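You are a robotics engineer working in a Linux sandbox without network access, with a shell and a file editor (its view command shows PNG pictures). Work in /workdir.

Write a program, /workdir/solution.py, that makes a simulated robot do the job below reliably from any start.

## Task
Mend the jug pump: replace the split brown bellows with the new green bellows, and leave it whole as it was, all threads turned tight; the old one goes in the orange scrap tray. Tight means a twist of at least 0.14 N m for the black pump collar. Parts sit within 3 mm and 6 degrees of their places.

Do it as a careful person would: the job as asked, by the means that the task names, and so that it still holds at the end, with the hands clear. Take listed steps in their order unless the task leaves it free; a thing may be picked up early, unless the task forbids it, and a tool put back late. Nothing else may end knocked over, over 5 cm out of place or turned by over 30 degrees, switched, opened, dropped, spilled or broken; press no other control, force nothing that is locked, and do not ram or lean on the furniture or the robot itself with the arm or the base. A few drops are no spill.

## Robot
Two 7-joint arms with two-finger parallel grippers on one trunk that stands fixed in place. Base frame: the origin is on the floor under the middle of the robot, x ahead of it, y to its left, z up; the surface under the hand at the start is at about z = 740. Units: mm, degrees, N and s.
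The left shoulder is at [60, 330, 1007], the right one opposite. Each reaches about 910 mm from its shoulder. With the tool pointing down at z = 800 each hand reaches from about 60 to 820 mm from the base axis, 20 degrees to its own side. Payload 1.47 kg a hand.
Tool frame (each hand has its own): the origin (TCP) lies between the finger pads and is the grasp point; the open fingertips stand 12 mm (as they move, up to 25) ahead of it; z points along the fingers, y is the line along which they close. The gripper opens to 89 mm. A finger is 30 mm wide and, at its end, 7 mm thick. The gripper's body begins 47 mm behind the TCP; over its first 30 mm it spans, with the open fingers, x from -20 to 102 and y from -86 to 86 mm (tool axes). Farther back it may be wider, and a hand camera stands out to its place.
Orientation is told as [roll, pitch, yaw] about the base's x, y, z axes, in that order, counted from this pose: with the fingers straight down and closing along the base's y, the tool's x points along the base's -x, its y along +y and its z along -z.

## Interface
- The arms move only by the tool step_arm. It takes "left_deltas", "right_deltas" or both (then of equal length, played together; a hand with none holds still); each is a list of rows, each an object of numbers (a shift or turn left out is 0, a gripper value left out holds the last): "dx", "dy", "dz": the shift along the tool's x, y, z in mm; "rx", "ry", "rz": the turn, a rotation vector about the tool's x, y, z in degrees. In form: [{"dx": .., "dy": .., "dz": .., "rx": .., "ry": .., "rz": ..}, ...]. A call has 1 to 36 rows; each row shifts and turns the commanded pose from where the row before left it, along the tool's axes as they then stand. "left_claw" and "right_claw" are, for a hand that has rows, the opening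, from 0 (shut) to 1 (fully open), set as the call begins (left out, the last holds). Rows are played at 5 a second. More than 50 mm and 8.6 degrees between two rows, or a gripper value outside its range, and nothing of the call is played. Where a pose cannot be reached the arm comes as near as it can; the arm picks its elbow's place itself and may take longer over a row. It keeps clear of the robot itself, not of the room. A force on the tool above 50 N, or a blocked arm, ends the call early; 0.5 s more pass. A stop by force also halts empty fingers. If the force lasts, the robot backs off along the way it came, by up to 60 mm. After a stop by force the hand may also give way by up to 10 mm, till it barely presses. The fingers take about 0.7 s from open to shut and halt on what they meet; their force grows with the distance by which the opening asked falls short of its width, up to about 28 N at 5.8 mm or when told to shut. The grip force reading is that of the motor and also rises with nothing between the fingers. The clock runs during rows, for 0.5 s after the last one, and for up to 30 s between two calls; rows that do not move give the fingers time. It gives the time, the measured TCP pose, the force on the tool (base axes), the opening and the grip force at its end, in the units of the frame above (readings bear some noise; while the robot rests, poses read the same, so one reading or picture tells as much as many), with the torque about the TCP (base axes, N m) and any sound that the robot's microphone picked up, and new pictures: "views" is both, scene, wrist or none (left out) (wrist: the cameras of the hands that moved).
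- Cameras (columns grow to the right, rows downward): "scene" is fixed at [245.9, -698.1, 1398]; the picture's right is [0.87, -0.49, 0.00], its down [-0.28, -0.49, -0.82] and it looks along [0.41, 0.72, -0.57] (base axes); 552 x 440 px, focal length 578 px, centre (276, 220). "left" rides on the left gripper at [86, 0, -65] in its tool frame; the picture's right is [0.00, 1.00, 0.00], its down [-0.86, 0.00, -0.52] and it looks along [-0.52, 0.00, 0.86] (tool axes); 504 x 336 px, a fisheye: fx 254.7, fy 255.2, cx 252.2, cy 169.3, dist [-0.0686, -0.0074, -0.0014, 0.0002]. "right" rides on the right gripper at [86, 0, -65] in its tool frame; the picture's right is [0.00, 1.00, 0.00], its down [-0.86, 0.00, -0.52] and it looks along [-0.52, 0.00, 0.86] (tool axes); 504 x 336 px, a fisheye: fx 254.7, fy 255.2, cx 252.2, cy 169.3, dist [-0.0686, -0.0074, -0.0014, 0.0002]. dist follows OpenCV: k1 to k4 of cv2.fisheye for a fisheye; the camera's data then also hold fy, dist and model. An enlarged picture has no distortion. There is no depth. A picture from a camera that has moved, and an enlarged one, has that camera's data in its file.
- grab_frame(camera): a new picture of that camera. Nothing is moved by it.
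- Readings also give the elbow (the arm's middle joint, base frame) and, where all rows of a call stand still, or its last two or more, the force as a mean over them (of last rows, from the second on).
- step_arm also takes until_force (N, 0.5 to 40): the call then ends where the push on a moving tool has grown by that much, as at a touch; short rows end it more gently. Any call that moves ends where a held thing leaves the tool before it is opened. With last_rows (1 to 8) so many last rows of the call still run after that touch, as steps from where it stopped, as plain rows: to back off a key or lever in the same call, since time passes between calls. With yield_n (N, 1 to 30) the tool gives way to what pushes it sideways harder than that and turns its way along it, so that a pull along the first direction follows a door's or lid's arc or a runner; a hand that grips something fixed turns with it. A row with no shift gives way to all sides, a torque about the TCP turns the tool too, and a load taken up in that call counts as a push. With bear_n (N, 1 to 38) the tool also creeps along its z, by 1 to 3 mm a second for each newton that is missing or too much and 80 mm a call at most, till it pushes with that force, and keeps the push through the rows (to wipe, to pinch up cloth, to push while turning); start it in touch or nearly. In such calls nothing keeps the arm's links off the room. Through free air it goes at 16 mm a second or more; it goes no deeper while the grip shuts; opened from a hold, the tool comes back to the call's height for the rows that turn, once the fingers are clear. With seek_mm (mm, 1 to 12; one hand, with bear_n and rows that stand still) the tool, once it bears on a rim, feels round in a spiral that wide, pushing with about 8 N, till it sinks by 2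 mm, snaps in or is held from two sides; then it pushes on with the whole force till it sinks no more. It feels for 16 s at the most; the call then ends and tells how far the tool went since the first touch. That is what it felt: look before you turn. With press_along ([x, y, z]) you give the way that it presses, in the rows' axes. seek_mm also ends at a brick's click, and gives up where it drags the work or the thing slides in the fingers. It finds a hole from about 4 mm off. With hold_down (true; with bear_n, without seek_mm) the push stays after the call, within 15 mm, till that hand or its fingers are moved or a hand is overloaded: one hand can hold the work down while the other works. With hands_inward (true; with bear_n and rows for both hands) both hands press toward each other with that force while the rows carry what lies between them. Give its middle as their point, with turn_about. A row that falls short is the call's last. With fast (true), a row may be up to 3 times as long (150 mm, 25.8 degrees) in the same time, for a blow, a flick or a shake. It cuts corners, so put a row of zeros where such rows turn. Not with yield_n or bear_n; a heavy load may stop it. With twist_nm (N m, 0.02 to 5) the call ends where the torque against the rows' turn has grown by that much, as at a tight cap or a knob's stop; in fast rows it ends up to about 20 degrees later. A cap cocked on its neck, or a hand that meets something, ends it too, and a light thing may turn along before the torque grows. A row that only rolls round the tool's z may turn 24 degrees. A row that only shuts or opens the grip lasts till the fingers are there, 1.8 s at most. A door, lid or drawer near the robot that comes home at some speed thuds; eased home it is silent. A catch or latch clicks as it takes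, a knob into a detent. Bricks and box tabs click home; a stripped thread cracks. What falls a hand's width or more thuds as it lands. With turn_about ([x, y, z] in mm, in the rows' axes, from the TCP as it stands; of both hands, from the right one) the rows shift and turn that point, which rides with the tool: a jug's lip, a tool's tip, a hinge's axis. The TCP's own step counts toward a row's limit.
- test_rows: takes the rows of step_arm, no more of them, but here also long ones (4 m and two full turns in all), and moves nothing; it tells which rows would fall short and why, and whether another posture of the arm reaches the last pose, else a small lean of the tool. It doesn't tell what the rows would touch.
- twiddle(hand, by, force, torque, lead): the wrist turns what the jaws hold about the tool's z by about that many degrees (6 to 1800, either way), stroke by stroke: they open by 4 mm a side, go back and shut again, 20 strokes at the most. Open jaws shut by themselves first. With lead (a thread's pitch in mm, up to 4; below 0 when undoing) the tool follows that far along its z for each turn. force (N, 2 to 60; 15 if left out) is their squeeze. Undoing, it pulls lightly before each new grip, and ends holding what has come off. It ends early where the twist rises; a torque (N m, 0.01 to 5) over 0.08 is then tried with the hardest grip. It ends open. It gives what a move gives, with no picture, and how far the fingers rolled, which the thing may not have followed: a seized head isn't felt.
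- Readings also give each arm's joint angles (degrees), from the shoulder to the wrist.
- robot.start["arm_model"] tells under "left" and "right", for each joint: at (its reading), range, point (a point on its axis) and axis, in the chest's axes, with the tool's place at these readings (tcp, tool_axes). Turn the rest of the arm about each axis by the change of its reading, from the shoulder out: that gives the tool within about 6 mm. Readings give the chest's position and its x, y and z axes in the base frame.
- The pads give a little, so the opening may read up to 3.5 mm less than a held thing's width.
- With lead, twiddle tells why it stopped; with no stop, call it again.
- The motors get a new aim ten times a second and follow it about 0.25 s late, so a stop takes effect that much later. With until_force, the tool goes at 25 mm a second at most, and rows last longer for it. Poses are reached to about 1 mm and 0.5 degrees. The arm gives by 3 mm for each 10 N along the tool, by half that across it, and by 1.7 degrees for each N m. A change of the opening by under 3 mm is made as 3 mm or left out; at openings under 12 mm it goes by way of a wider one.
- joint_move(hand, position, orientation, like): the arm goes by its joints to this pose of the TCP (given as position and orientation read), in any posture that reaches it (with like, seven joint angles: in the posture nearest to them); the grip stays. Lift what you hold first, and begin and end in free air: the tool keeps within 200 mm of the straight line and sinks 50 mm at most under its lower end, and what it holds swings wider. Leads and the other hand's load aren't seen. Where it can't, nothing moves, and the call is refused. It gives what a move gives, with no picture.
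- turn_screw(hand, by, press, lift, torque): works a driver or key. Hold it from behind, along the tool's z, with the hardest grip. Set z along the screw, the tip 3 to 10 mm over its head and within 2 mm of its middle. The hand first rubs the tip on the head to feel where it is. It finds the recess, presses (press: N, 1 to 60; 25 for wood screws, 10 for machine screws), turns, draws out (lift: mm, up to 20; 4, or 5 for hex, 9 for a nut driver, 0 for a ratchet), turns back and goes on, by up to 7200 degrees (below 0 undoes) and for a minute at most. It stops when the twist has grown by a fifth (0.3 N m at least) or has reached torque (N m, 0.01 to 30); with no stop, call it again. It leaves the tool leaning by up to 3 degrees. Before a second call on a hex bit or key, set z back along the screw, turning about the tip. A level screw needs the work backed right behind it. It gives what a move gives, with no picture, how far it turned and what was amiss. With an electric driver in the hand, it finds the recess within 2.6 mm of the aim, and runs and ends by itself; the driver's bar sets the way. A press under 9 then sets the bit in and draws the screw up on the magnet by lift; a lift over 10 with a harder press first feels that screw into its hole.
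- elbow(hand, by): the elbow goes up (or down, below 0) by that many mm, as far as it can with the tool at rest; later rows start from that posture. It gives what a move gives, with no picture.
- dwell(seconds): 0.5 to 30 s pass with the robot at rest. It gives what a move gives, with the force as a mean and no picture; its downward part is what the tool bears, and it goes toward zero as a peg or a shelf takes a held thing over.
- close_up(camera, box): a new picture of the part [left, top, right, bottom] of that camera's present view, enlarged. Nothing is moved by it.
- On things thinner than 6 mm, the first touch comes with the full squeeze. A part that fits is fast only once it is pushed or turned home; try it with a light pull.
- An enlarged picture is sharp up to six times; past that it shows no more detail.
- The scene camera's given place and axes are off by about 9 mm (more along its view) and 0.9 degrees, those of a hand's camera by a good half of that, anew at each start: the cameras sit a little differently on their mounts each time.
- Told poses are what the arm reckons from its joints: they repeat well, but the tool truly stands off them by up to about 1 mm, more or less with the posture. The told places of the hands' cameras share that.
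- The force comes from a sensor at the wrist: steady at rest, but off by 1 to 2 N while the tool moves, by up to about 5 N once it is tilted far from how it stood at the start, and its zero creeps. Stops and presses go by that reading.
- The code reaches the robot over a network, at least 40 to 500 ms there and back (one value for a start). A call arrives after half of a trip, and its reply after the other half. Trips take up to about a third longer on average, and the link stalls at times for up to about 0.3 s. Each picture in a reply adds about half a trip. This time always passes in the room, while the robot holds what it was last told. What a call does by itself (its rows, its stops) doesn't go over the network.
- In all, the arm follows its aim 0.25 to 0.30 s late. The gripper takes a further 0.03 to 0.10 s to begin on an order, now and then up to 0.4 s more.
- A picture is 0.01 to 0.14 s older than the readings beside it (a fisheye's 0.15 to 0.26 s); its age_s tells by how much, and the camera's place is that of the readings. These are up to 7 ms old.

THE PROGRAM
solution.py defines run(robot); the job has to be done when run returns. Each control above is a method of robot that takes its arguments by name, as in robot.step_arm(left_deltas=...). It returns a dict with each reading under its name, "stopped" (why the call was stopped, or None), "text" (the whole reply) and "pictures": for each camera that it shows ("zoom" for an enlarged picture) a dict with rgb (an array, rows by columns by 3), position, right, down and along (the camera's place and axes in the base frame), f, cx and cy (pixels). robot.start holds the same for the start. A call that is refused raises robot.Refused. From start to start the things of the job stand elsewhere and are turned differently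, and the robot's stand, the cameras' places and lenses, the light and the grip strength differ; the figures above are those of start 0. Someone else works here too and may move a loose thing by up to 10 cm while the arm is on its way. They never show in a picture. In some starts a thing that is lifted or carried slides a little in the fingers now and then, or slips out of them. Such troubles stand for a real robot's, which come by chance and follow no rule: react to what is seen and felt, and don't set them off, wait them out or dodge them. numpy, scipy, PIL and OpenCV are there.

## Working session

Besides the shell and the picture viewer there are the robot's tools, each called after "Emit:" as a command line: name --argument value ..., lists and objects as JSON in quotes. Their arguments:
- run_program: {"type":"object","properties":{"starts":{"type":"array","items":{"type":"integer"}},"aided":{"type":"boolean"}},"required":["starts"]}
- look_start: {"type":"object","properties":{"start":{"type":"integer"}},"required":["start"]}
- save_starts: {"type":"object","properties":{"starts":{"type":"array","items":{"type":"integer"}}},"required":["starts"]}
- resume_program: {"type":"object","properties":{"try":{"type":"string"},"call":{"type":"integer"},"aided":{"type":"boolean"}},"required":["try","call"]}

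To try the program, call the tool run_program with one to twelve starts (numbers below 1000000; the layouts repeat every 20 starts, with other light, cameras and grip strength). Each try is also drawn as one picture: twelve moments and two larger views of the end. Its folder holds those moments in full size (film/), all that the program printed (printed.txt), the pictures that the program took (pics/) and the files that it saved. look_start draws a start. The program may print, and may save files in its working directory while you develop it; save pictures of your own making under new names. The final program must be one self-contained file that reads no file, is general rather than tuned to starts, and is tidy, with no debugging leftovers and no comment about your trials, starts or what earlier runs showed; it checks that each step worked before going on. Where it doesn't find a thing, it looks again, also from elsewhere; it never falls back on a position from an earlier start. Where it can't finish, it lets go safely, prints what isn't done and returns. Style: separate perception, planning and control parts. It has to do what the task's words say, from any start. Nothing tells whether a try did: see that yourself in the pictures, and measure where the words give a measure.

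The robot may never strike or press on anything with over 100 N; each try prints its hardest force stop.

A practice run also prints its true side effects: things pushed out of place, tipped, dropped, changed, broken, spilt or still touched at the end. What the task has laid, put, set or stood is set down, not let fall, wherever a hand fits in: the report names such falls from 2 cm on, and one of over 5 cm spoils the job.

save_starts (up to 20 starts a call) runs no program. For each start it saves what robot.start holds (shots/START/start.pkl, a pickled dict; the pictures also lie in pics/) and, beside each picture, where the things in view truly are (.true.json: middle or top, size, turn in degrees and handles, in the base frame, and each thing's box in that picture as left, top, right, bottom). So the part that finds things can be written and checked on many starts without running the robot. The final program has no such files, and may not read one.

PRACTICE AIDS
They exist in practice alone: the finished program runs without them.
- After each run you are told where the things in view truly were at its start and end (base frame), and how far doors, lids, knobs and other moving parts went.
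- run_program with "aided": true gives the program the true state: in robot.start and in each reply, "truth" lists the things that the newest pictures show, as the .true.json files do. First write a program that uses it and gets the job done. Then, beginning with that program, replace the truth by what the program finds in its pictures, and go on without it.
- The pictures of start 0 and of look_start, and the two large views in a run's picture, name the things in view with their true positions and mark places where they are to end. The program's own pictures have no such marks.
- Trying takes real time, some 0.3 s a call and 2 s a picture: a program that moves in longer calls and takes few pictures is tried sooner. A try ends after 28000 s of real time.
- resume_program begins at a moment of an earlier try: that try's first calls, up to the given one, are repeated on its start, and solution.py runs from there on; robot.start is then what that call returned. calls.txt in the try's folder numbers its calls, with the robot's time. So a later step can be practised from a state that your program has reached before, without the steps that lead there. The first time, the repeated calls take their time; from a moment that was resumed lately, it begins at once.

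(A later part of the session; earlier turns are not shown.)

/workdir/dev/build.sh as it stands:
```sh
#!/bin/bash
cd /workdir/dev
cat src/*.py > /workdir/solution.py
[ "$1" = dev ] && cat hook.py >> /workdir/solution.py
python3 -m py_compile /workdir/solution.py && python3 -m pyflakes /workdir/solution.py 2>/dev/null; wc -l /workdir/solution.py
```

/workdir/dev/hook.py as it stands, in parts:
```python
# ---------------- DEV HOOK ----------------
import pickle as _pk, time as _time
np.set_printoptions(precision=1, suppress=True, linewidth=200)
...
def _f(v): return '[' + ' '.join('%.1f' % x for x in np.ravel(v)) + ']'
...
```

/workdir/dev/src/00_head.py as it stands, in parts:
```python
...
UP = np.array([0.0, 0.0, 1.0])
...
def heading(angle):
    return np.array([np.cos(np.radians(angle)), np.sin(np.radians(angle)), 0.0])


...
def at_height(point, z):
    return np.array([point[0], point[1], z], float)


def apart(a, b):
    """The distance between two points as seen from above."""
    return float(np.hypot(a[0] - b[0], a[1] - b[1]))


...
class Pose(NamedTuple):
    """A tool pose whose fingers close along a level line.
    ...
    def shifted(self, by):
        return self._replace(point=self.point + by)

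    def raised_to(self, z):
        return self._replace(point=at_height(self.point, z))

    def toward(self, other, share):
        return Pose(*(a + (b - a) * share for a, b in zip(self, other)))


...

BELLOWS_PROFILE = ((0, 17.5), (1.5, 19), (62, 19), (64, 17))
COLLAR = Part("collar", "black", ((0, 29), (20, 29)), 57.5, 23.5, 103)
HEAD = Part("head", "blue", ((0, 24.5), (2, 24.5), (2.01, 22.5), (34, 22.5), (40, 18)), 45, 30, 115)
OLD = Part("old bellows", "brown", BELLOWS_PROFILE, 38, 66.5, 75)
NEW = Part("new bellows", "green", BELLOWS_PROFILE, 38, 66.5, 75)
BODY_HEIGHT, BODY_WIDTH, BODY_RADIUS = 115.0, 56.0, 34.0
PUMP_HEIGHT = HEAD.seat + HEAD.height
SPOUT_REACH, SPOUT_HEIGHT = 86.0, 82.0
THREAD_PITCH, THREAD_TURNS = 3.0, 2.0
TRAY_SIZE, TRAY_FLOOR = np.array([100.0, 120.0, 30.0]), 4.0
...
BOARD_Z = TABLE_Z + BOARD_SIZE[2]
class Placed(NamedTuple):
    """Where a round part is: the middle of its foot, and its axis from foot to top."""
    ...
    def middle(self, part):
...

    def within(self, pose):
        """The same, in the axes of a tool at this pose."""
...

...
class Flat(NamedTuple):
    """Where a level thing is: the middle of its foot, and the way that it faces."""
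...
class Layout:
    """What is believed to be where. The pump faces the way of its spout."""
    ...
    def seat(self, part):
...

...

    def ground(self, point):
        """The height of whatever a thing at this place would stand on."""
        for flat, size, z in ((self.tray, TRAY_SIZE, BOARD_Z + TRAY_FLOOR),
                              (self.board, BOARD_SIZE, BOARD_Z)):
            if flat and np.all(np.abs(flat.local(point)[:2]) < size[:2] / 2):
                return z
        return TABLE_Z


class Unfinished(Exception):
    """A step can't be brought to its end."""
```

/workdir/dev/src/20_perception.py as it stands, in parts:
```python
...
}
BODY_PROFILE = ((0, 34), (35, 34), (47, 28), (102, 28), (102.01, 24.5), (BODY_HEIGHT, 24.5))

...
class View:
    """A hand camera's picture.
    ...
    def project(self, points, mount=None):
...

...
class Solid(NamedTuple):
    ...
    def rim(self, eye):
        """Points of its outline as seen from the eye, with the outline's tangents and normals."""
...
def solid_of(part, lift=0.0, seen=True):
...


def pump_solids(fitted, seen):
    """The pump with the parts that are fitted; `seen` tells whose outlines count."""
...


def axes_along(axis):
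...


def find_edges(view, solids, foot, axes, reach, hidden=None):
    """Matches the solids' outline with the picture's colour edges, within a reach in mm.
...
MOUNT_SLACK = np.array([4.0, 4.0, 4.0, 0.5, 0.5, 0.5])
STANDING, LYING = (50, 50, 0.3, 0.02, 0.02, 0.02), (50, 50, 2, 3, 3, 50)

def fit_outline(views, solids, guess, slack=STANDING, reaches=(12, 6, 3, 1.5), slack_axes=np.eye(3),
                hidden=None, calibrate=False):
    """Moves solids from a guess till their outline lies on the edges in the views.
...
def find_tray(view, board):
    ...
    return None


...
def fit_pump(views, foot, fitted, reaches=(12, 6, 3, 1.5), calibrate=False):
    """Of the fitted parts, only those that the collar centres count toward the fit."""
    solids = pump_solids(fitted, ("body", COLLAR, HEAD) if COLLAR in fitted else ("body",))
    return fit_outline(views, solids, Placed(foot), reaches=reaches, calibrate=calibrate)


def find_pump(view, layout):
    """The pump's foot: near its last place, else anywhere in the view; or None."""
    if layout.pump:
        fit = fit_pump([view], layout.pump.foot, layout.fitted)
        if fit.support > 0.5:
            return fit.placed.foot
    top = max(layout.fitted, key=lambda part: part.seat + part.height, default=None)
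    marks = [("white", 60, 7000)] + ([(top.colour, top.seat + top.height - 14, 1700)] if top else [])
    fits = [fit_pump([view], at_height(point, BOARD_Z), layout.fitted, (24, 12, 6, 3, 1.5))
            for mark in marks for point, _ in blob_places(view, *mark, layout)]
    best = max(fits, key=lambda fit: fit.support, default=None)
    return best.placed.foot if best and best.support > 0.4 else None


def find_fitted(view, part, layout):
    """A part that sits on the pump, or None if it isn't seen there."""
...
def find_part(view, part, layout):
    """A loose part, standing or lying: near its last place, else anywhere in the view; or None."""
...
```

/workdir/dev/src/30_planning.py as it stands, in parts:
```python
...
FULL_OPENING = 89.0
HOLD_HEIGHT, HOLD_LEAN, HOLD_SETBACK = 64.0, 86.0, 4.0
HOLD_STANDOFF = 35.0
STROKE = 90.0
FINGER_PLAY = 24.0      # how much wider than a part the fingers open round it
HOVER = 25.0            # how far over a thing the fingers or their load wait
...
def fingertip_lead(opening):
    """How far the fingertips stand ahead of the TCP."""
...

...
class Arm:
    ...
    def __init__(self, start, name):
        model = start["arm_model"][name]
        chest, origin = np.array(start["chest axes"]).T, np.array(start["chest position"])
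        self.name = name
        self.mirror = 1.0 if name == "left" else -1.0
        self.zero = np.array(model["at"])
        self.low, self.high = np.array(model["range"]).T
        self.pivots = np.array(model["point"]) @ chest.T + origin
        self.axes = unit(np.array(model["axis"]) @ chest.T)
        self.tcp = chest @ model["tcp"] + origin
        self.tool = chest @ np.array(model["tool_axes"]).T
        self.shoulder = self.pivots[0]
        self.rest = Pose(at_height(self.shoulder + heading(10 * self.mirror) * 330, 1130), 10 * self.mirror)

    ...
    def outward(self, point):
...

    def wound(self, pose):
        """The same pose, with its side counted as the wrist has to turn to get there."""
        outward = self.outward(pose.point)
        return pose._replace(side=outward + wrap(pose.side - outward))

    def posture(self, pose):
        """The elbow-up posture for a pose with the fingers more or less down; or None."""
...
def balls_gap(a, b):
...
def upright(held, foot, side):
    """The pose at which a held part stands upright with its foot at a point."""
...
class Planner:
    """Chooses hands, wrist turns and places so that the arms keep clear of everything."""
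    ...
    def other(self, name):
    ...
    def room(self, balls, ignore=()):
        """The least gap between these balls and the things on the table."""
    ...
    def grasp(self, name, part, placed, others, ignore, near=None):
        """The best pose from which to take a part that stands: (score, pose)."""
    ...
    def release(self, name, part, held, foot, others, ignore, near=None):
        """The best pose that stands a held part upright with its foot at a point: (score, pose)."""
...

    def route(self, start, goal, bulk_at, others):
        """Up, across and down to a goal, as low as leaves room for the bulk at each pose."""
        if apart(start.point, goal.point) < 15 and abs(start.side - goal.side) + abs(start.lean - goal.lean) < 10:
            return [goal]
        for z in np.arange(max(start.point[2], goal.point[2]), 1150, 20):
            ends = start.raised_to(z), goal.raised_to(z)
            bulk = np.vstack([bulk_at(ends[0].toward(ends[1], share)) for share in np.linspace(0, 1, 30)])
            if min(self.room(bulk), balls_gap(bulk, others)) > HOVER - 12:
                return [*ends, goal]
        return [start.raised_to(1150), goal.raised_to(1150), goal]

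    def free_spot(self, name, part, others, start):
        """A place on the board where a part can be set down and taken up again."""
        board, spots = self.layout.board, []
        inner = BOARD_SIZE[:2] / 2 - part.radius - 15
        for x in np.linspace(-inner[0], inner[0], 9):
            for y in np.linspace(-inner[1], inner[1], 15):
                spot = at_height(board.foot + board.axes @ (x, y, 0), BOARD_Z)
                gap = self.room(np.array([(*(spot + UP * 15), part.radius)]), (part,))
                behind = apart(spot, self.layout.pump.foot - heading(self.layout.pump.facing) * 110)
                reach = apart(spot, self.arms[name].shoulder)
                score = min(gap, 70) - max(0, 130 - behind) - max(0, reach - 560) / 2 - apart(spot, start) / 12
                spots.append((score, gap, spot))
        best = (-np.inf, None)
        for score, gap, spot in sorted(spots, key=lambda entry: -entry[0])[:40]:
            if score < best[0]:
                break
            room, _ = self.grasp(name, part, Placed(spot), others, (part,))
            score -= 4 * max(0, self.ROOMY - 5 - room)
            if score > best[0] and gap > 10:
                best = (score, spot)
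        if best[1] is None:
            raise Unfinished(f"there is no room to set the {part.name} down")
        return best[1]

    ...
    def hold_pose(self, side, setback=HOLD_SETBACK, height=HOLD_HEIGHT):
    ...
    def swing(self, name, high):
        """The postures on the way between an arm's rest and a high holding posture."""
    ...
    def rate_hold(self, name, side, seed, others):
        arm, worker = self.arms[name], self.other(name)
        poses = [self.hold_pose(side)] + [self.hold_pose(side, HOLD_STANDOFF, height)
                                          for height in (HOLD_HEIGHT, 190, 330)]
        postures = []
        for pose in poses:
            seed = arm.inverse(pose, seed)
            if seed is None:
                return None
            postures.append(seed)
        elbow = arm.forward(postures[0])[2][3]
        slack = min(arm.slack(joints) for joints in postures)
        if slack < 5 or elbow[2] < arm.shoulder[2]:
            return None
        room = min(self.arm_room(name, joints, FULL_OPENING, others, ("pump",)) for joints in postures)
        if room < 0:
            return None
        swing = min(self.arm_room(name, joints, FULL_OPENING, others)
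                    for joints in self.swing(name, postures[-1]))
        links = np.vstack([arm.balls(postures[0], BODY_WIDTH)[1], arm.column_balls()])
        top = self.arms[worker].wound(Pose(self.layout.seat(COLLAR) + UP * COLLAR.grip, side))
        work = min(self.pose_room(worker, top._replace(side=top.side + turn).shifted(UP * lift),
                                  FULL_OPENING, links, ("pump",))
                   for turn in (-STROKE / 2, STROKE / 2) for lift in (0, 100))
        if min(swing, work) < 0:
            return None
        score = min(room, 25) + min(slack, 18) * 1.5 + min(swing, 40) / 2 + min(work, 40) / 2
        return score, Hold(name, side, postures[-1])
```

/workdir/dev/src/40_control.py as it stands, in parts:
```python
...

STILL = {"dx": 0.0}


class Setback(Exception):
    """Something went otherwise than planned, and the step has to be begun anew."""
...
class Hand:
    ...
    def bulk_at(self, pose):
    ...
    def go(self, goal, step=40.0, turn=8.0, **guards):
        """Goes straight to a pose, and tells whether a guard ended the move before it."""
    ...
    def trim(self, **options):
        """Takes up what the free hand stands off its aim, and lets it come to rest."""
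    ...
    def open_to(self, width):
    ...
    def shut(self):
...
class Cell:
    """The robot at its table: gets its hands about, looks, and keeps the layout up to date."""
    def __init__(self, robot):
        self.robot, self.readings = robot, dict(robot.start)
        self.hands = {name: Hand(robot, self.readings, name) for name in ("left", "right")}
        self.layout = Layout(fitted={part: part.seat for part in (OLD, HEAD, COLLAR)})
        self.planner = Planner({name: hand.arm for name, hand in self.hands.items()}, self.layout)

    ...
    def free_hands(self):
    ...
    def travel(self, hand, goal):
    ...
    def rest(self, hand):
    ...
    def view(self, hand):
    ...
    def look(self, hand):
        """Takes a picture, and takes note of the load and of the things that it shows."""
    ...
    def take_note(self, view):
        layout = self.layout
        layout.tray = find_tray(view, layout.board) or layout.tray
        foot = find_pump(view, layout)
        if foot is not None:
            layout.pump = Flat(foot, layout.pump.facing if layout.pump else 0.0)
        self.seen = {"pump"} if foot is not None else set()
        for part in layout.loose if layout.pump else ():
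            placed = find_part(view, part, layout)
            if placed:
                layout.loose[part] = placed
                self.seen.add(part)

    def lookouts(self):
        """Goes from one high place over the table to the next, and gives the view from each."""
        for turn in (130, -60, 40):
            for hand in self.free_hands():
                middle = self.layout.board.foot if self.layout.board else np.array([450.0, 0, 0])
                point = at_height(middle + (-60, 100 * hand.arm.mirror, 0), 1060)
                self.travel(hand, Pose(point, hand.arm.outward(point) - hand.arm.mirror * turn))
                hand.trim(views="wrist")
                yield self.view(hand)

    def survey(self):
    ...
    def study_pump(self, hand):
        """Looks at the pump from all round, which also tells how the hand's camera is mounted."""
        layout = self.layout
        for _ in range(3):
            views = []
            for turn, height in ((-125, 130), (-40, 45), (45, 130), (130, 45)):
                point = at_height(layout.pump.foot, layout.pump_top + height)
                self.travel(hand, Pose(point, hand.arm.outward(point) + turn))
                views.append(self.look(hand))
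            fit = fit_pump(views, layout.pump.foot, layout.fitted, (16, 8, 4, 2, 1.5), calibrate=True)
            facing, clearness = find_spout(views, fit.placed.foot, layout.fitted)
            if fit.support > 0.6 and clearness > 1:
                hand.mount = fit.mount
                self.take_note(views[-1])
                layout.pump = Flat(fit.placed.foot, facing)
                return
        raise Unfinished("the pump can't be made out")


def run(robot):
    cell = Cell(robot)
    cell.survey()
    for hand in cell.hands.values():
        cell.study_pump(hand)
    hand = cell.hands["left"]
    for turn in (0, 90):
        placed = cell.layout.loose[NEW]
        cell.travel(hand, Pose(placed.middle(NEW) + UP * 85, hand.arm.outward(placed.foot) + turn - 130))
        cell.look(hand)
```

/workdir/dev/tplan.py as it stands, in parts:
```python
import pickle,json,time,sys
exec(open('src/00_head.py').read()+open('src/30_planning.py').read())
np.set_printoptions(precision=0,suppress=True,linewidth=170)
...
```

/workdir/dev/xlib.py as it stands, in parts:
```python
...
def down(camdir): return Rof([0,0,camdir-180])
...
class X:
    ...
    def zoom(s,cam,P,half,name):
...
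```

```bash
cd /workdir/dev && cat > off.py <<'E'
import pickle,json,time,sys,glob
exec(''.join(open(f'/workdir/dev/src/{n}.py').read() for n in ('00_head','20_perception','30_planning')))
np.set_printoptions(precision=1,suppress=True,linewidth=170)
PARTS={p.name:p for p in (COLLAR,HEAD,OLD,NEW)}
def load(run,n,mount=None):
    d=pickle.load(open(glob.glob(f'/workdir/runs/{run}*/v%03d.pkl'%n)[0],'rb'))
    v=View(d['picture'],d['axes'],d['mount'] if mount is None else mount,d['gains'],d['blockers'])
    L=Layout(d['board'] and Flat(*d['board']),d['tray'] and Flat(*d['tray']),d['pump'] and Flat(*d['pump']),{PARTS[k]:s for k,s in d['fitted'].items()},{PARTS[k]:Placed(*s) for k,s in d['loose'].items()})
    return v,L,d
def draw(view,solids,placed,mag=4,half=None,reach=3,hidden=None):
    im=np.ascontiguousarray(np.clip(view.rgb*255*1.2,0,255).astype('u1')[...,::-1])
    im=cv2.resize(im,None,fx=mag,fy=mag,interpolation=cv2.INTER_CUBIC)
    ax=axes_along(placed.axis); pts,nor,edges,tried=find_edges(view,solids,placed.foot,ax,reach,hidden)
    f=lambda p: tuple(int(round((v+.5)*mag-.5)) for v in np.clip(p,-9,999))
    allp=[]
    for s in solids:
        if s.colour:
            P=view.project(s.rim((view.position-placed.foot)@ax)[:,:3]@ax.T+placed.foot); allp.append(P)
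            for p in P: cv2.circle(im,f(p),0,(255,0,255),-1)
    for p in view.project(pts@ax.T+placed.foot) if len(pts) else []: cv2.circle(im,f(p),1,(0,0,255),-1)
    for p in edges: cv2.circle(im,f(p),1,(0,255,255),-1)
    P=np.vstack(allp); c=(P.min(0)+P.max(0))/2*mag; h=int((half or (P.max(0)-P.min(0)).max()/2+12)*mag)
    im=cv2.copyMakeBorder(im,h,h,h,h,cv2.BORDER_CONSTANT); x,y=np.clip(c,0,np.array(im.shape[1::-1])-2*h).astype(int)
    return im[y:y+2*h,x:x+2*h]
def sheet(ims,name,ncol=3,size=520):
    ims=[cv2.resize(i,(size,size),interpolation=cv2.INTER_AREA) for i in ims]
    while len(ims)%ncol: ims.append(np.zeros_like(ims[0]))
    cv2.imwrite(f'/workdir/pics/{name}.png',np.vstack([np.hstack(ims[i:i+ncol]) for i in range(0,len(ims),ncol)]))
E
cat > t1.py <<'E'
exec(open('off.py').read())
ims=[]
for run,ns in (('012_start4',(3,4,5,6)),('012_start2',(3,4,5,6))):
    V=[load(run,n) for n in ns]; L=V[-1][1]; views=[v[0] for v in V]
    fit=fit_pump(views,at_height(L.pump.foot,748),L.fitted,(16,8,4,2,1.5),True); print(fit)
    sol=pump_solids(L.fitted,('body',COLLAR,HEAD))
    ims+=[draw(v,sol,fit.placed) for v in views[1:3]]
    v,L,d=load(run,12); p=find_part(v,NEW,L); ims.append(draw(v,[solid_of(NEW)],p))
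sheet(ims,'a')
E
python3 t1.py
```

```text
Fit(placed=Placed(foot=array([472.9,  68.3, 748.1]), axis=array([ 0., -0.,  1.])), support=0.806615776081425, mount=array([ 3.1,  0.9,  3. ,  0.5, -0.2,  0.4]))
Fit(placed=Placed(foot=array([408.7, -17.1, 748. ]), axis=array([0., 0., 1.])), support=0.8357050452781372, mount=array([-0.1, -0.2, -3.9,  0.3, -0.5,  0. ]))
```

View /workdir/pics/a.png

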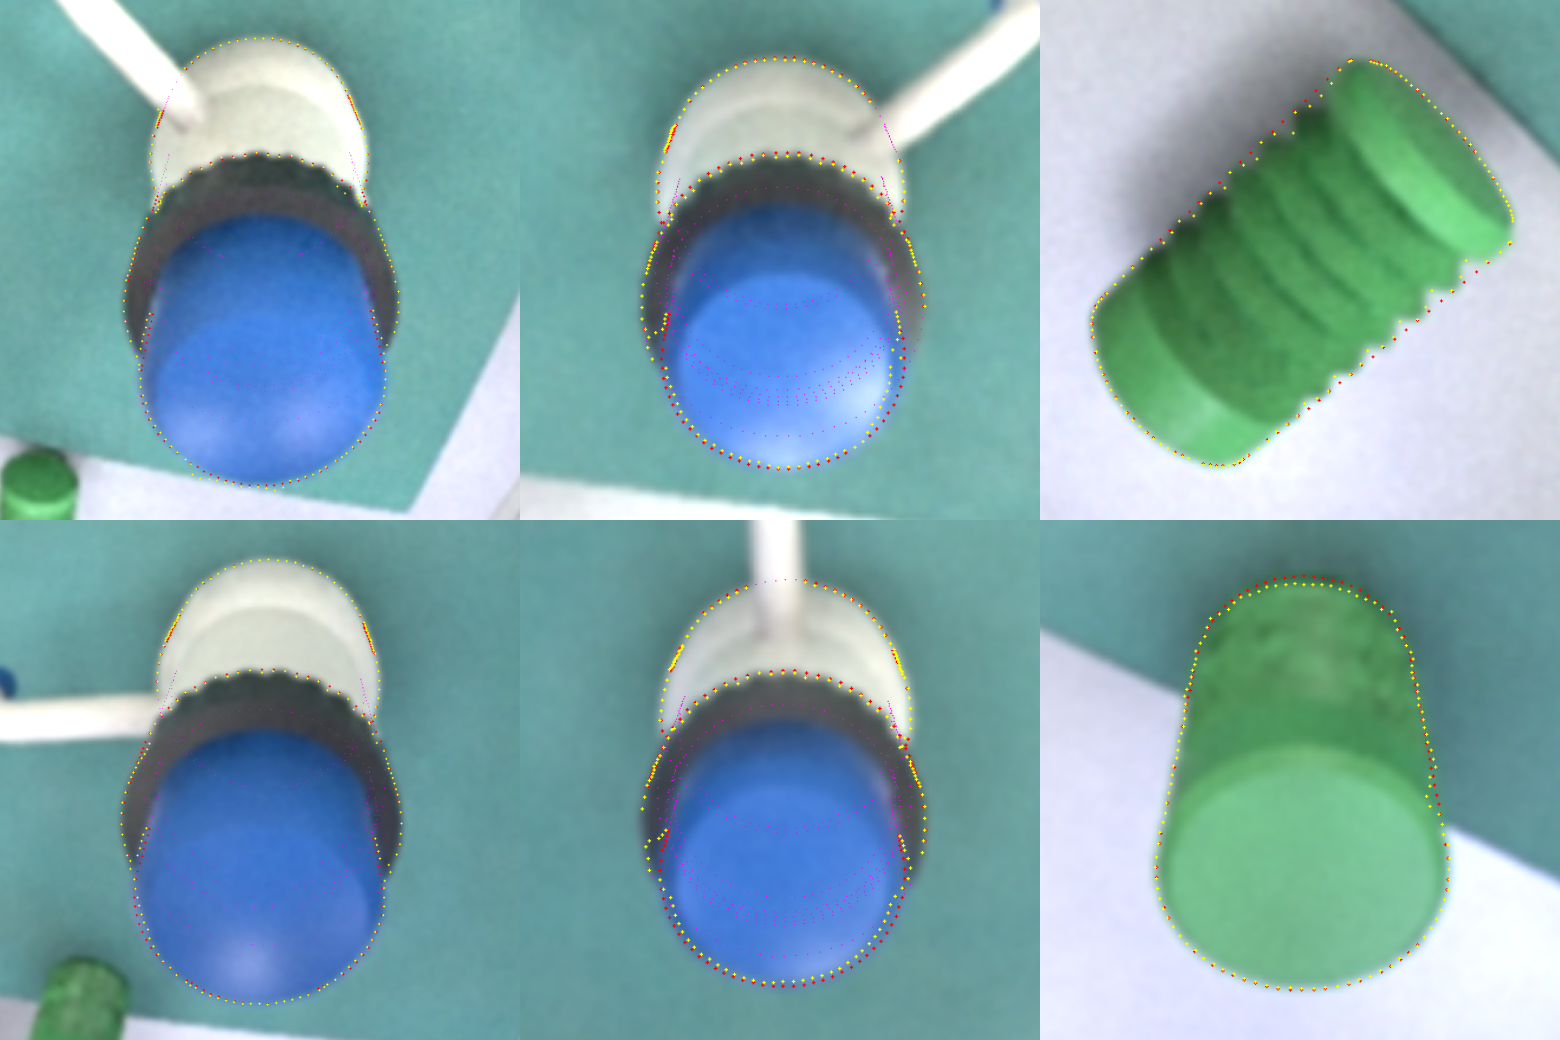

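```bash
cd /workdir; python3 - <<'E'
import cv2,numpy as np,glob,json
ims=[]
for n,box in (('a3',(150,190,350,400)),('b3',(150,60,350,360)),('a8',(150,230,350,400))):
    im=cv2.imread(f'runs/009_start2/{n}.png'); print(im.shape)
    c=im[box[1]:box[3],box[0]:box[2]]; c=cv2.resize(c,None,fx=3,fy=3,interpolation=cv2.INTER_CUBIC)
    c=cv2.copyMakeBorder(c,0,900-c.shape[0],0,0,cv2.BORDER_CONSTANT); ims.append(c)
cv2.imwrite('pics/a.png',np.hstack(ims))
for f in sorted(glob.glob('runs/009_start2/pics/*zoom.json')): print(f,open(f).read()[:400])
E
```

```text
(440, 552, 3)
(440, 552, 3)
(440, 552, 3)
runs/009_start2/pics/130_zoom.json {"position": [219.2, -785.7, 1089.5], "right": [0.9641, -0.2654, 0.0], "down": [-0.0691, -0.2511, -0.9655], "along": [0.2562, 0.9309, -0.2604], "f": 2557.7, "cx": 342.2, "cy": 294.8, "age_s": 0.097}
runs/009_start2/pics/140_zoom.json {"position": [382.6, -204.1, 895.4], "right": [-0.8664, -0.4994, 0.0022], "down": [-0.4274, 0.7437, 0.514], "along": [-0.2584, 0.4444, -0.8578], "f": 612.6, "cx": 257.0, "cy": 237.3, "age_s": 0.212}
runs/009_start2/pics/152_zoom.json {"position": [219.2, -785.7, 1089.5], "right": [0.9641, -0.2654, 0.0], "down": [-0.0691, -0.2511, -0.9655], "along": [0.2562, 0.9309, -0.2604], "f": 2557.7, "cx": 342.2, "cy": 294.8, "age_s": 0.105}
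runs/009_start2/pics/162_zoom.json {"position": [494.3, -18.4, 1015.1], "right": [-0.0036, -1.0, -0.0029], "down": [-0.856, 0.0015, 0.517], "along": [-0.517, 0.0043, -0.856], "f": 495.0, "cx": 251.0, "cy": 260.9, "age_s": 0.205}
runs/009_start2/pics/172_zoom.json {"position": [494.2, -18.3, 1015.0], "right": [-0.0039, -1.0, -0.0029], "down": [-0.856, 0.0018, 0.517], "along": [-0.517, 0.0045, -0.856], "f": 495.0, "cx": 251.0, "cy": 260.9, "age_s": 0.191}
runs/009_start2/pics/173_zoom.json {"position": [219.2, -785.7, 1089.5], "right": [0.9641, -0.2654, 0.0], "down": [-0.0691, -0.2511, -0.9655], "along": [0.2562, 0.9309, -0.2604], "f": 2557.7, "cx": 342.2, "cy": 294.8, "age_s": 0.043}
```

View /workdir/pics/a.png

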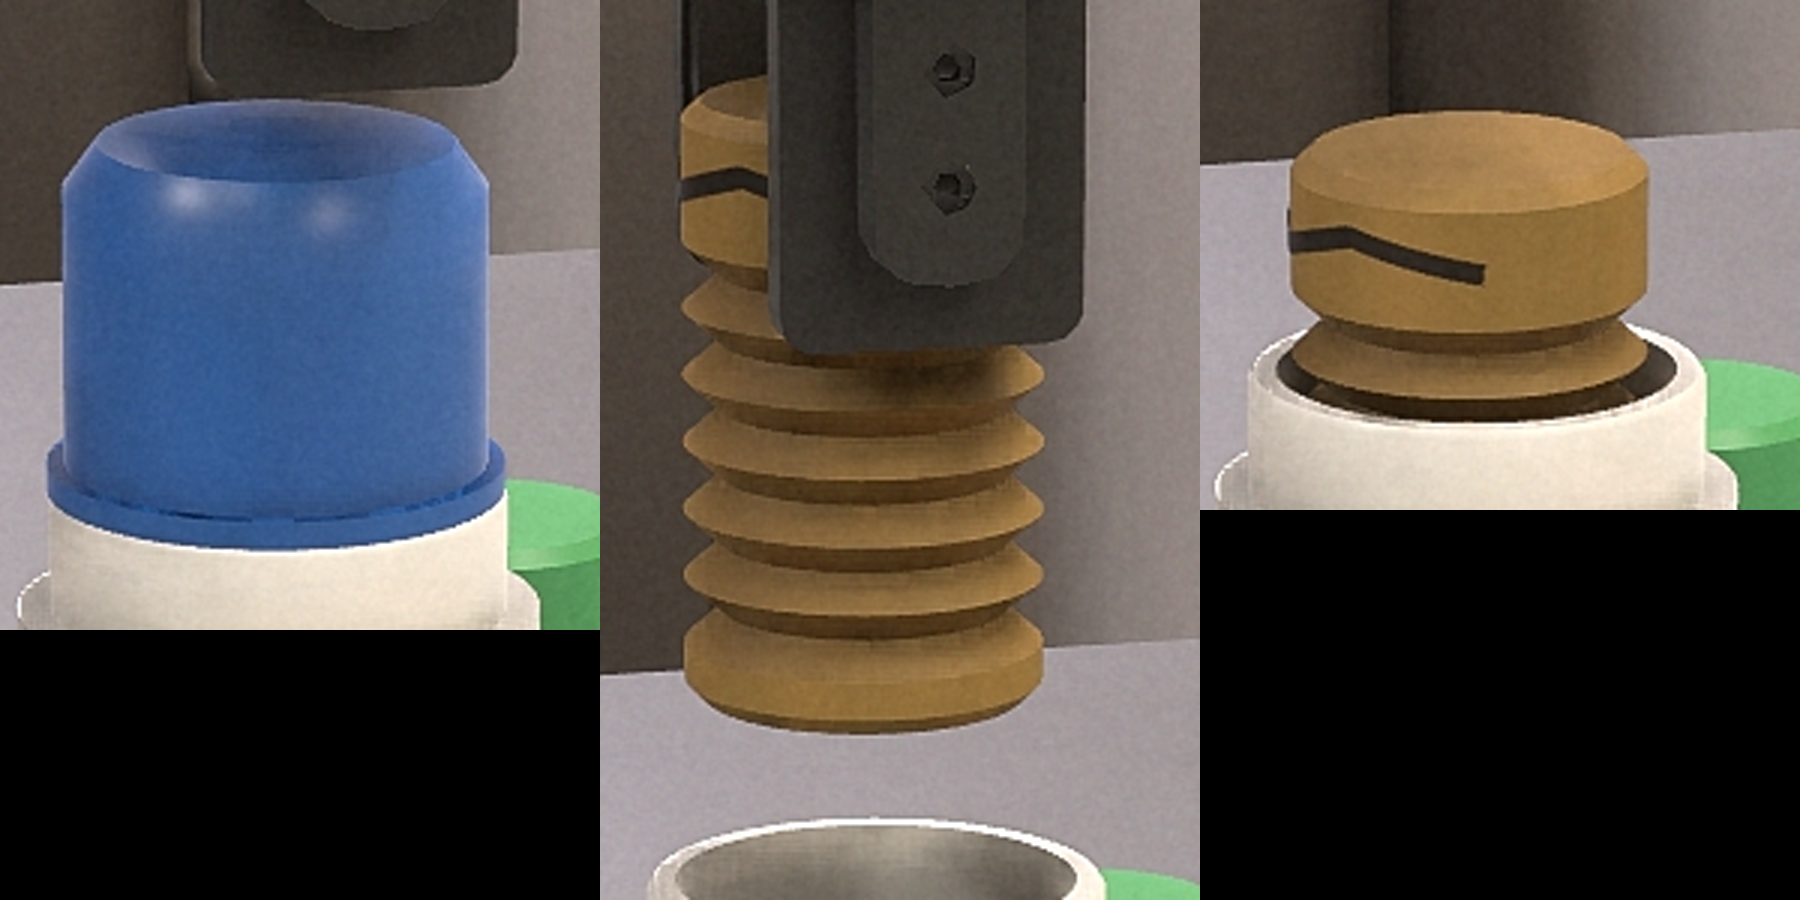

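```bash
cd /workdir/dev && python3 - <<'E'
p='src/00_head.py'; s=open(p).read()
s=s.replace('''BELLOWS_PROFILE = ((0, 17.5), (1.5, 19), (62, 19), (64, 17))''','''FOLDS = tuple((6 + 3.55 * count, 14.5 if count % 2 else 19) for count in range(13))
BELLOWS_PROFILE = ((0, 17.5), (1.5, 19), *FOLDS, (62.5, 19), (64, 17))''')
s=s.replace("((0, 24.5), (2, 24.5), (2.01, 22.5), (34, 22.5), (40, 18))","((0, 24.3), (3, 24.3), (3.01, 22.5), (33, 22.5), (38, 19))")
s=s.replace("PUMP_HEIGHT = HEAD.seat + HEAD.height\n","")
s=s.replace('''    def ground(self, point):''','''    def place_of(self, part):
        """Whether a part is on the "pump", in the "tray" or on the "board"; None if it isn't known."""
        if part in self.loose:
            return "tray" if self.ground(self.loose[part].middle(part)) > BOARD_Z else "board"
        return "pump" if part in self.fitted else None

    def ground(self, point):''')
open(p,'w').write(s)

p='src/20_perception.py'; s=open(p).read()
s=s.replace("STANDING, LYING = (50, 50, 0.3,","STANDING, LYING = (50, 50, 0.05,")
s=s.replace("return fit_outline(views, solids, Placed(foot), reaches=reaches","return fit_outline(views, solids, Placed(at_height(foot, BOARD_Z)), reaches=reaches")
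s=s.replace("fits = [fit_pump([view], at_height(point, BOARD_Z), layout.fitted","fits = [fit_pump([view], point, layout.fitted")
s=s.replace("(102, 28), (102.01, 24.5), (BODY_HEIGHT, 24.5))","(102, 27.7), (102.01, 24.3), (BODY_HEIGHT, 24.3))")
open(p,'w').write(s)

p='src/30_planning.py'; s=open(p).read()
s=s.replace("* 330, 1130), 10 * self.mirror)","* 330, 1070), 10 * self.mirror)")
s=s.replace('''    def wound(self, pose):''','''    def within_reach(self, point):
        """The nearest point at that height which the hand reaches easily, with its fingers down."""
        span = 0.94 * np.linalg.norm(np.diff(self.pivots[[0, 3, 4]], axis=0), axis=1).sum()
        wrist = (self.tcp - self.pivots[4]) @ self.tool
        reach = np.sqrt(span ** 2 - (point[2] + wrist[2] - self.shoulder[2]) ** 2) + np.hypot(*wrist[:2])
        return point - heading(self.outward(point)) * max(0.0, apart(point, self.shoulder) - reach)

    def wound(self, pose):''')
a=s.index('    def route('); b=s.index('    def free_spot(')
s=s[:a]+'''    def route(self, start, goal, bulk_at, others):
        """Up, across and down to a goal, as low as leaves room for the bulk at each pose."""
        if apart(start.point, goal.point) < 15 and abs(start.side - goal.side) + abs(start.lean - goal.lean) < 10:
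            return [goal]
        for z in np.arange(min(start.point[2], goal.point[2]), 1100, 15):
            ends = [pose.raised_to(max(z, pose.point[2])) for pose in (start, goal)]
            bulk = np.vstack([bulk_at(ends[0].toward(ends[1], share)) for share in np.linspace(0, 1, 30)])
            if min(self.room(bulk), balls_gap(bulk, others), (bulk[:, 2] - bulk[:, 3]).min() - BOARD_Z) > 15:
                break
        return [*ends, goal]

'''+s[b:]
s=s.replace('''    def hands_for(self, *points):
        """The hands, first the one that has less far to reach."""
        return sorted(self.arms, key=lambda name: max(apart(self.arms[name].shoulder, p) for p in points))
''','')
s=s.replace("HOLD_STANDOFF = 35.0\n","HOLD_STANDOFF, HOLD_LOOKOUT, HOLD_ENTRY = 35.0, 200.0, 330.0\n")
s=s.replace("for height in (HOLD_HEIGHT, 190, 330)]","for height in (HOLD_HEIGHT, HOLD_LOOKOUT, HOLD_ENTRY)]")
open(p,'w').write(s)

p='src/40_control.py'; s=open(p).read()
s=s[:s.index('def run(robot)')]
s=s.replace('''            for turn, height in ((-125, 130), (-40, 45), (45, 130), (130, 45)):
                point = at_height(layout.pump.foot, layout.pump_top + height)
''','''            for turn, height in ((-125, 110), (-40, 45), (45, 110), (130, 45)):
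                point = hand.arm.within_reach(at_height(layout.pump.foot, layout.pump_top + height))
''')
s=s.replace("point = at_height(middle + (-60, 100 * hand.arm.mirror, 0), 1060)","point = hand.arm.within_reach(at_height(middle + (-60, 100 * hand.arm.mirror, 0), 1060))")
s=s.replace('''        layout.tray = find_tray(view, layout.board) or layout.tray
        foot = find_pump(view, layout)
        if foot is not None:
            layout.pump = Flat(foot, layout.pump.facing if layout.pump else 0.0)
        self.seen = {"pump"} if foot is not None else set()
''','''        tray, foot, self.seen = find_tray(view, layout.board), find_pump(view, layout), {"board"}
        if tray:
            layout.tray = tray
            self.seen.add("tray")
        if foot is not None:
            layout.pump = Flat(foot, layout.pump.facing if layout.pump else 0.0)
            self.seen.add("pump")
''')
s=s.replace('''    def lookouts(self):''','''    def search(self, thing):
        """Looks from one place after another till the pump, the tray or a part is seen."""
        layout = self.layout
        for view in self.lookouts():
            self.take_note(view)
            if thing in self.seen:
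                return
            if isinstance(thing, Part):
                placed = find_part(view, thing, layout)
                if placed:
                    layout.loose[thing] = placed
                    return
                if "pump" in self.seen and find_fitted(view, thing, layout):
                    layout.loose.pop(thing, None)
                    layout.fitted[thing] = thing.seat
                    return
        raise Unfinished(f"the {getattr(thing, 'name', thing)} isn't to be seen")

    def lookouts(self):''')
s=s.replace('''        self.planner = Planner(''','''        self.seen = set()       # what the last picture showed
        self.planner = Planner(''')
s=s.rstrip()+'''


class Porter:
    """Takes parts up and sets them down."""

    def __init__(self, cell):
        self.cell, self.layout, self.planner = cell, cell.layout, cell.planner

    def target(self, hand, part, place, near):
        """Where a part's foot is to go; on the board, to a free spot at or near a point."""
        if place == "pump":
            return self.layout.pump.foot + UP * (part.seat + (THREAD_LENGTH if part is COLLAR else 0))
        if place == "tray":
            return self.layout.tray.foot + UP * TRAY_FLOOR
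        return self.planner.free_spot(hand.name, part, self.cell.others(hand), near)

    def whereabouts(self, part):
        return self.layout.loose.get(part) or Placed(self.layout.seat(part))

    def choose_grasp(self, part, place):
        """The hand that has the most room both to take a part and to set it down, and its pose."""
        placed, options = self.whereabouts(part), []
        ignore = (part, self.layout.place_of(part))
        for hand in self.cell.free_hands():
            others = self.cell.others(hand)
            score, pose = self.planner.grasp(hand.name, part, placed, others, ignore)
            if pose and place != "board":
                foot = self.target(hand, part, place, placed.foot)
                score = min(score, self.planner.release(hand.name, part, placed.within(pose), foot, others, (part, place))[0])
            options.append((score - apart(hand.point, placed.foot) / 60, score, hand, pose))
        _, score, hand, pose = max(options, key=lambda option: option[0])
        if score < -3:
            raise Unfinished(f"no hand has room to take the {part.name}")
        return hand, pose

    def take(self, part, place):
        cell, layout = self.cell, self.layout
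        for _ in range(5):
            expected = self.whereabouts(part)
            hand, pose = self.choose_grasp(part, place)
            cell.travel(hand, pose.shifted(UP * (HOVER + 35)))
            view = cell.look(hand)
            thing = "pump" if part in layout.fitted else part
            if thing not in cell.seen:
                cell.search(thing)
                continue
            placed = thing == "pump" and find_fitted(view, part, layout) or self.whereabouts(part)
            if apart(placed.foot, expected.foot) < 10:
                break
        else:
            raise Setback(f"the {part.name} wasn't found in its place")
        pose = pose.shifted(placed.foot - expected.foot)
        self.close_in(hand, part, pose, placed.foot[2] + part.height)
        self.grip(hand, part)
        self.lift(hand, part, placed)

    def close_in(self, hand, part, pose, top):
        """Lowers the open fingers round a part, from just over the top of what stands there."""
        hand.open_to(part.width + FINGER_PLAY)
        hand.go(pose.raised_to(top + fingertip_lead(hand.width) + 8))
        hand.trim()
        if hand.go(pose, step=5, until_force=5):
            raise Setback(f"the fingers met something beside the {part.name}")

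    def grip(self, hand, part):
        hand.shut()
        if abs(hand.width - part.width) > 4:
            raise Setback(f"the fingers didn't get hold of the {part.name}")

    def lift(self, hand, part, placed):
        """Lifts a gripped part clear of where it was."""
        layout = self.layout
        hand.part, hand.held = part, placed.within(hand.pose)
        hand.held.foot[1] = 0.0
        layout.loose.pop(part, None)
        rim = layout.pump_top if layout.fitted.pop(part, None) else placed.foot[2]
        if hand.go(hand.aim.shifted(UP * (rim - placed.foot[2] + HOVER)), step=5, until_force=15):
            raise Setback(f"the {part.name} sticks")

    def put(self, hand, place):
        cell, layout, part = self.cell, self.layout, hand.part
        foot = self.target(hand, part, place, hand.point)
        for _ in range(5):
            rim = {"pump": layout.pump_top, "tray": BOARD_Z + TRAY_SIZE[2], "board": BOARD_Z}[place]
            score, pose = self.planner.release(hand.name, part, hand.held, foot, cell.others(hand), (place,), hand.aim.side)
            if score < -8:
                raise Setback(f"there is no room to bring the {part.name} to the {place}")
            aside = heading(pose.side) * (-40 if place == "pump" else 0)
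            cell.travel(hand, pose.shifted(aside + UP * (rim - foot[2] + HOVER)))
            cell.look(hand)
            found = place in cell.seen
            if not found:
                cell.search(place)
            expected, foot = foot, self.target(hand, part, place, foot)
            if found and apart(foot, expected) < 10:
                break
        else:
            raise Setback(f"the {place} wasn't found in its place")
        pose = upright(hand.held, foot, pose.side)
        hand.go(pose.shifted(UP * (rim - foot[2] + HOVER)))
        hand.go(pose.shifted(UP * (rim - foot[2] + 8)))
        hand.trim()
        touched = hand.go(pose.shifted(UP * -8), step=3, until_force=3)
        if not touched or hand.point[2] > pose.point[2] + 5:
            raise Setback(f"the {part.name} didn't come to rest at the {place}")
        hand.part = None
        if place == "pump":
            layout.fitted[part] = foot[2] - BOARD_Z
        else:
            layout.loose[part] = Placed(foot)
        self.let_go(hand, part, layout.pump_top if place == "pump" else foot[2] + part.height)
        cell.look(hand)

    def let_go(self, hand, part, top):
        hand.open_to(part.width + FINGER_PLAY)
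        hand.go(hand.aim.raised_to(top + HOVER + 35), step=20)
        hand.open_to(FULL_OPENING)


class Fitter:
    """Holds the pump with one hand, and turns its collar with the other."""

    def __init__(self, cell, porter):
        self.cell, self.porter, self.layout, self.planner = cell, porter, cell.layout, cell.planner

    @property
    def holder(self):
        return next((hand for hand in self.cell.hands.values() if hand.hold), None)

    def hold_pump(self):
        cell, layout, planner = self.cell, self.layout, self.planner
        holds = planner.holds()
        if not holds:
            raise Unfinished("no hand has room to hold the pump")
        hold, planned = holds[0], layout.pump.foot
        hand = cell.hands[hold.holder]
        for each in cell.hands.values():
            cell.rest(each)
        hand.swing(planner.swing(hand.name, hold.high), planner.hold_pose(hold.side, HOLD_STANDOFF, HOLD_ENTRY))
        hand.hold = hold
        for height in (HOLD_LOOKOUT, HOLD_HEIGHT):
            if hand.go(planner.hold_pose(hold.side, HOLD_STANDOFF, height), step=25):
                break
            cell.look(hand)
            low = planner.hold_pose(hold.side, HOLD_STANDOFF)
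            if "pump" not in cell.seen or apart(layout.pump.foot, planned) > 10 or planner.room(hand.bulk_at(low), ("pump",)) < 0:
                raise Setback("the way to the pump isn't as planned")
        hand.go(planner.hold_pose(hold.side), step=10)
        hand.trim()
        hand.shut()
        if abs(hand.width - BODY_WIDTH) > 4:
            raise Setback("the fingers didn't get hold of the pump")

    def release_pump(self):
        hand, planner = self.holder, self.planner
        if hand:
            self.cell.rest(self.cell.other(hand))
            hand.open_to(FULL_OPENING)
            if hand.point[2] < BOARD_Z + HOLD_HEIGHT + 5:
                hand.go(hand.aim.shifted(heading(hand.aim.side) * (HOLD_SETBACK - HOLD_STANDOFF)), step=15)
            hand.go(hand.aim.raised_to(BOARD_Z + HOLD_ENTRY), step=30)
            postures = planner.swing(hand.name, hand.joints)[-2::-1]
            hand.swing([*postures, hand.arm.posture(hand.arm.rest)], hand.arm.rest)
            hand.hold = None

    def reach_collar(self, turn):
        """Brings the free hand's fingers round the collar, so far turned from the holder's side."""
        cell, layout = self.cell, self.layout
        if not self.holder:
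            self.hold_pump()
        hand = cell.other(self.holder)
        side = hand.arm.wound(Pose(layout.pump.foot, self.holder.hold.side)).side + turn
        cell.travel(hand, Pose(at_height(layout.pump.foot, layout.pump_top + HOVER + 20), side))
        cell.look(hand)
        if "pump" not in cell.seen:
            raise Setback("the pump isn't seen in the holding hand")
        self.porter.close_in(hand, COLLAR, Pose(layout.seat(COLLAR) + UP * COLLAR.grip, side), layout.pump_top)
        return hand

    def regrip(self, hand, side):
        """Lets go of the collar, turns back to a side, and takes it again at its new height."""
        hand.open_to(COLLAR.width + 14)
        hand.go(hand.aim._replace(side=side).raised_to(self.layout.seat(COLLAR)[2] + COLLAR.grip), turn=20)
        self.porter.grip(hand, COLLAR)

    def turn(self, hand, side, strain, **options):
        """Turns the collar to a side, following its thread with a strain (mm, upward) on it."""
        start = hand.aim.side
        z = self.layout.seat(COLLAR)[2] + COLLAR.grip + (side - start) * THREAD_PITCH / 360
        stopped = hand.go(hand.aim._replace(side=side).raised_to(z + strain), **options)
        self.layout.fitted[COLLAR] += (hand.aim.side - start) * THREAD_PITCH / 360
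        return stopped

    def unscrew(self):
        """Undoes the collar, with a light pull after each stroke, and lifts it off."""
        hand = self.reach_collar(-STROKE / 2)
        first = hand.aim.side
        self.porter.grip(hand, COLLAR)
        for stroke in range(16):
            jammed = self.turn(hand, first + STROKE, 0.6, twist_nm=0.35 if stroke else 0.7)
            turned = hand.aim
            if not hand.go(turned.shifted(UP * 7), step=1.5, until_force=10 if jammed else 5):
                self.porter.lift(hand, COLLAR, Placed(hand.point - UP * COLLAR.grip))
                return
            hand.go(turned.shifted(UP * -0.6))
            self.regrip(hand, first)
        raise Unfinished("the collar doesn't come off")

    def screw_tight(self):
        """Runs the collar down by strokes, and by single degrees once it bears."""
        hand = self.reach_collar(STROKE / 2)
        first, last = hand.aim.side, hand.aim.side - STROKE
        self.porter.grip(hand, COLLAR)
        careful = 0
        while hand.twist < TIGHT:
            if self.layout.fitted[COLLAR] < COLLAR.seat - 4:
                raise Unfinished("the collar's thread doesn't catch")
            if hand.aim.side < last + 1:
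                self.regrip(hand, first)
            elif careful:
                self.turn(hand, hand.aim.side - 1, -0.4)
                careful = 5 if hand.twist > 0.1 else careful - 1
            elif self.turn(hand, last, -0.4, turn=5, twist_nm=0.14) or hand.twist > 0.1:
                careful = 5
        self.layout.fitted[COLLAR] = COLLAR.seat
        self.porter.let_go(hand, COLLAR, self.layout.pump_top)


class Job:
    """The steps of the repair, each tried again where it meets a setback."""

    ATTEMPTS = 6

    def __init__(self, robot):
        self.cell = Cell(robot)
        self.layout = self.cell.layout
        self.porter = Porter(self.cell)
        self.fitter = Fitter(self.cell, self.porter)

    def steps(self):
        return [("find the things", self.find_things),
                ("take the collar off", lambda: self.bring(COLLAR, "board")),
                ("take the head off", lambda: self.bring(HEAD, "board")),
                ("put the old bellows in the tray", lambda: self.bring(OLD, "tray")),
                ("fit the new bellows", lambda: self.bring(NEW, "pump")),
                ("fit the head", lambda: self.bring(HEAD, "pump")),
                ("put the collar on", lambda: self.bring(COLLAR, "pump")),
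                ("screw the collar tight", self.fitter.screw_tight)]

    def find_things(self):
        self.cell.survey()
        for hand in self.cell.hands.values():
            self.cell.study_pump(hand)

    def bring(self, part, place):
        for _ in range(4):
            hand = next((hand for hand in self.cell.hands.values() if hand.part), None)
            if hand:
                self.porter.put(hand, place)
            elif self.layout.place_of(part) == place:
                return
            elif self.layout.place_of(part) is None:
                self.cell.search(part)
            elif part is COLLAR and part in self.layout.fitted:
                self.fitter.unscrew()
            else:
                self.porter.take(part, place)
        raise Setback(f"the {part.name} isn't at the {place} yet")

    def get_clear(self):
        """Raises the working hands, with their loads, and lets go of the pump."""
        for hand in self.cell.free_hands():
            if not hand.part:
                hand.open_to(hand.width + FINGER_PLAY)
            hand.go(hand.aim.raised_to(max(hand.aim.point[2], min(hand.aim.point[2] + 100, 1000))), step=20)
            if not hand.part:
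                hand.open_to(FULL_OPENING)
        self.fitter.release_pump()

    def attempt(self, step):
        for _ in range(self.ATTEMPTS):
            try:
                step()
                self.fitter.release_pump()
                return
            except Setback as setback:
                print(f"Setback: {setback}.")
                self.get_clear()
        raise Unfinished("there were too many setbacks")

    def do(self):
        steps = self.steps()
        for count, (_, step) in enumerate(steps):
            try:
                self.attempt(step)
            except Unfinished as reason:
                print(f"Stopped, as {reason}. Not done: {'; '.join(name for name, _ in steps[count:])}.")
                self.get_clear()
                break
        else:
            print("The pump is mended.")
        for hand in self.cell.hands.values():
            self.cell.rest(hand)


def run(robot):
    Job(robot).do()
'''
s=s.replace('''STILL = {"dx": 0.0}
''','''STILL = {"dx": 0.0}
TIGHT = 0.32        # N m: well over the 0.14 asked, so that the collar is at its stop
''')
open(p,'w').write(s)
s=open('src/00_head.py').read().replace("THREAD_PITCH, THREAD_TURNS = 3.0, 2.0","THREAD_PITCH, THREAD_LENGTH = 3.0, 6.0"); open('src/00_head.py','w').write(s)
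s=open('hook.py').read()
s+='''
def _wrap(cls, name, after=None):
    f = getattr(cls, name)
    def g(self, *a, **k):
        cell = self if isinstance(self, Cell) else self.cell
        print('>', name, *[getattr(x, 'name', x) for x in a if not isinstance(x, (Pose, Placed, float))], 'c%d' % _CALLS[0], 't', cell.readings['time'])
        r = f(self, *a, **k)
        if after: after(self, cell, *a)
        return r
    setattr(cls, name, g)
def _held(self, cell):
    h = self.holder; print('  holder', h.name, 'side %.0f' % h.hold.side, 'facing %.0f' % cell.layout.pump.facing, 'q', _f(h.joints), 'w', h.width)
for c, n in ((Porter, 'take'), (Porter, 'put'), (Fitter, 'unscrew'), (Fitter, 'screw_tight'), (Cell, 'search')): _wrap(c, n)
_wrap(Fitter, 'hold_pump', _held)
_turn = Fitter.turn
def turn(self, hand, side, strain, **k):
    r = _turn(self, hand, side, strain, **k)
    print('   turn %.1f seat %.2f Tz %.2f Fz %.1f' % (hand.aim.side, self.layout.fitted[COLLAR], hand.twist, hand.lift), r); return r
Fitter.turn = turn
'''
open('hook.py','w').write(s)
E
python3 - <<'E'
p='/workdir/dev/hook.py'; s=open(p).read()
s=s.replace("import pickle as _pk, time as _time","import pickle as _pk, time as _time, builtins as _b\n_LOG = open('log.txt', 'w')\ndef print(*a):\n    _b.print(*a, file=_LOG, flush=True)\n    if not str(a[0]).startswith((' ', '>')): _b.print(*a)")
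open(p,'w').write(s)
E
./build.sh dev
```

```text
1542 /workdir/solution.py
```

Emit:
run_program --starts '[2]' --aided true

```text
start 2: the program ran to its end; ended at 530 s after 295 calls; force stops 0; side effects: none; picture: runs/013_start2/film.png
truly, at the start (base frame, mm): white pump body middle [438.0, -17.0, 805.0], turned -88.0 degrees; new green bellows middle [475.0, 137.0, 780.0], turned -8.0 degrees; blue pump head middle [409.0, -18.0, 883.0], turned -88.0 degrees; black pump collar middle [409.0, -18.0, 861.0], turned -88.0 degrees; orange scrap tray top [420.0, -214.0, 752.0], turned -93.0 degrees; orange scrap tray middle [420.0, -214.0, 763.0], turned -93.0 degrees; teal drying board middle [399.0, -63.0, 744.0], turned -93.0 degrees; jug pump leaflet middle [713.0, -55.0, 873.0], turned -81.0 degrees
truly, at the end (base frame, mm): white pump body middle [437.0, -18.0, 805.0], turned -88.0 degrees; blue pump head middle [408.0, -19.0, 883.0], turned -78.0 degrees; black pump collar middle [408.0, -19.0, 861.0], turned -106.0 degrees; split brown bellows middle [419.0, -216.0, 784.0], turned -92.0 degrees; orange scrap tray top [420.0, -214.0, 752.0], turned -93.0 degrees; orange scrap tray middle [420.0, -214.0, 763.0], turned -93.0 degrees
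The pump is mended.
```

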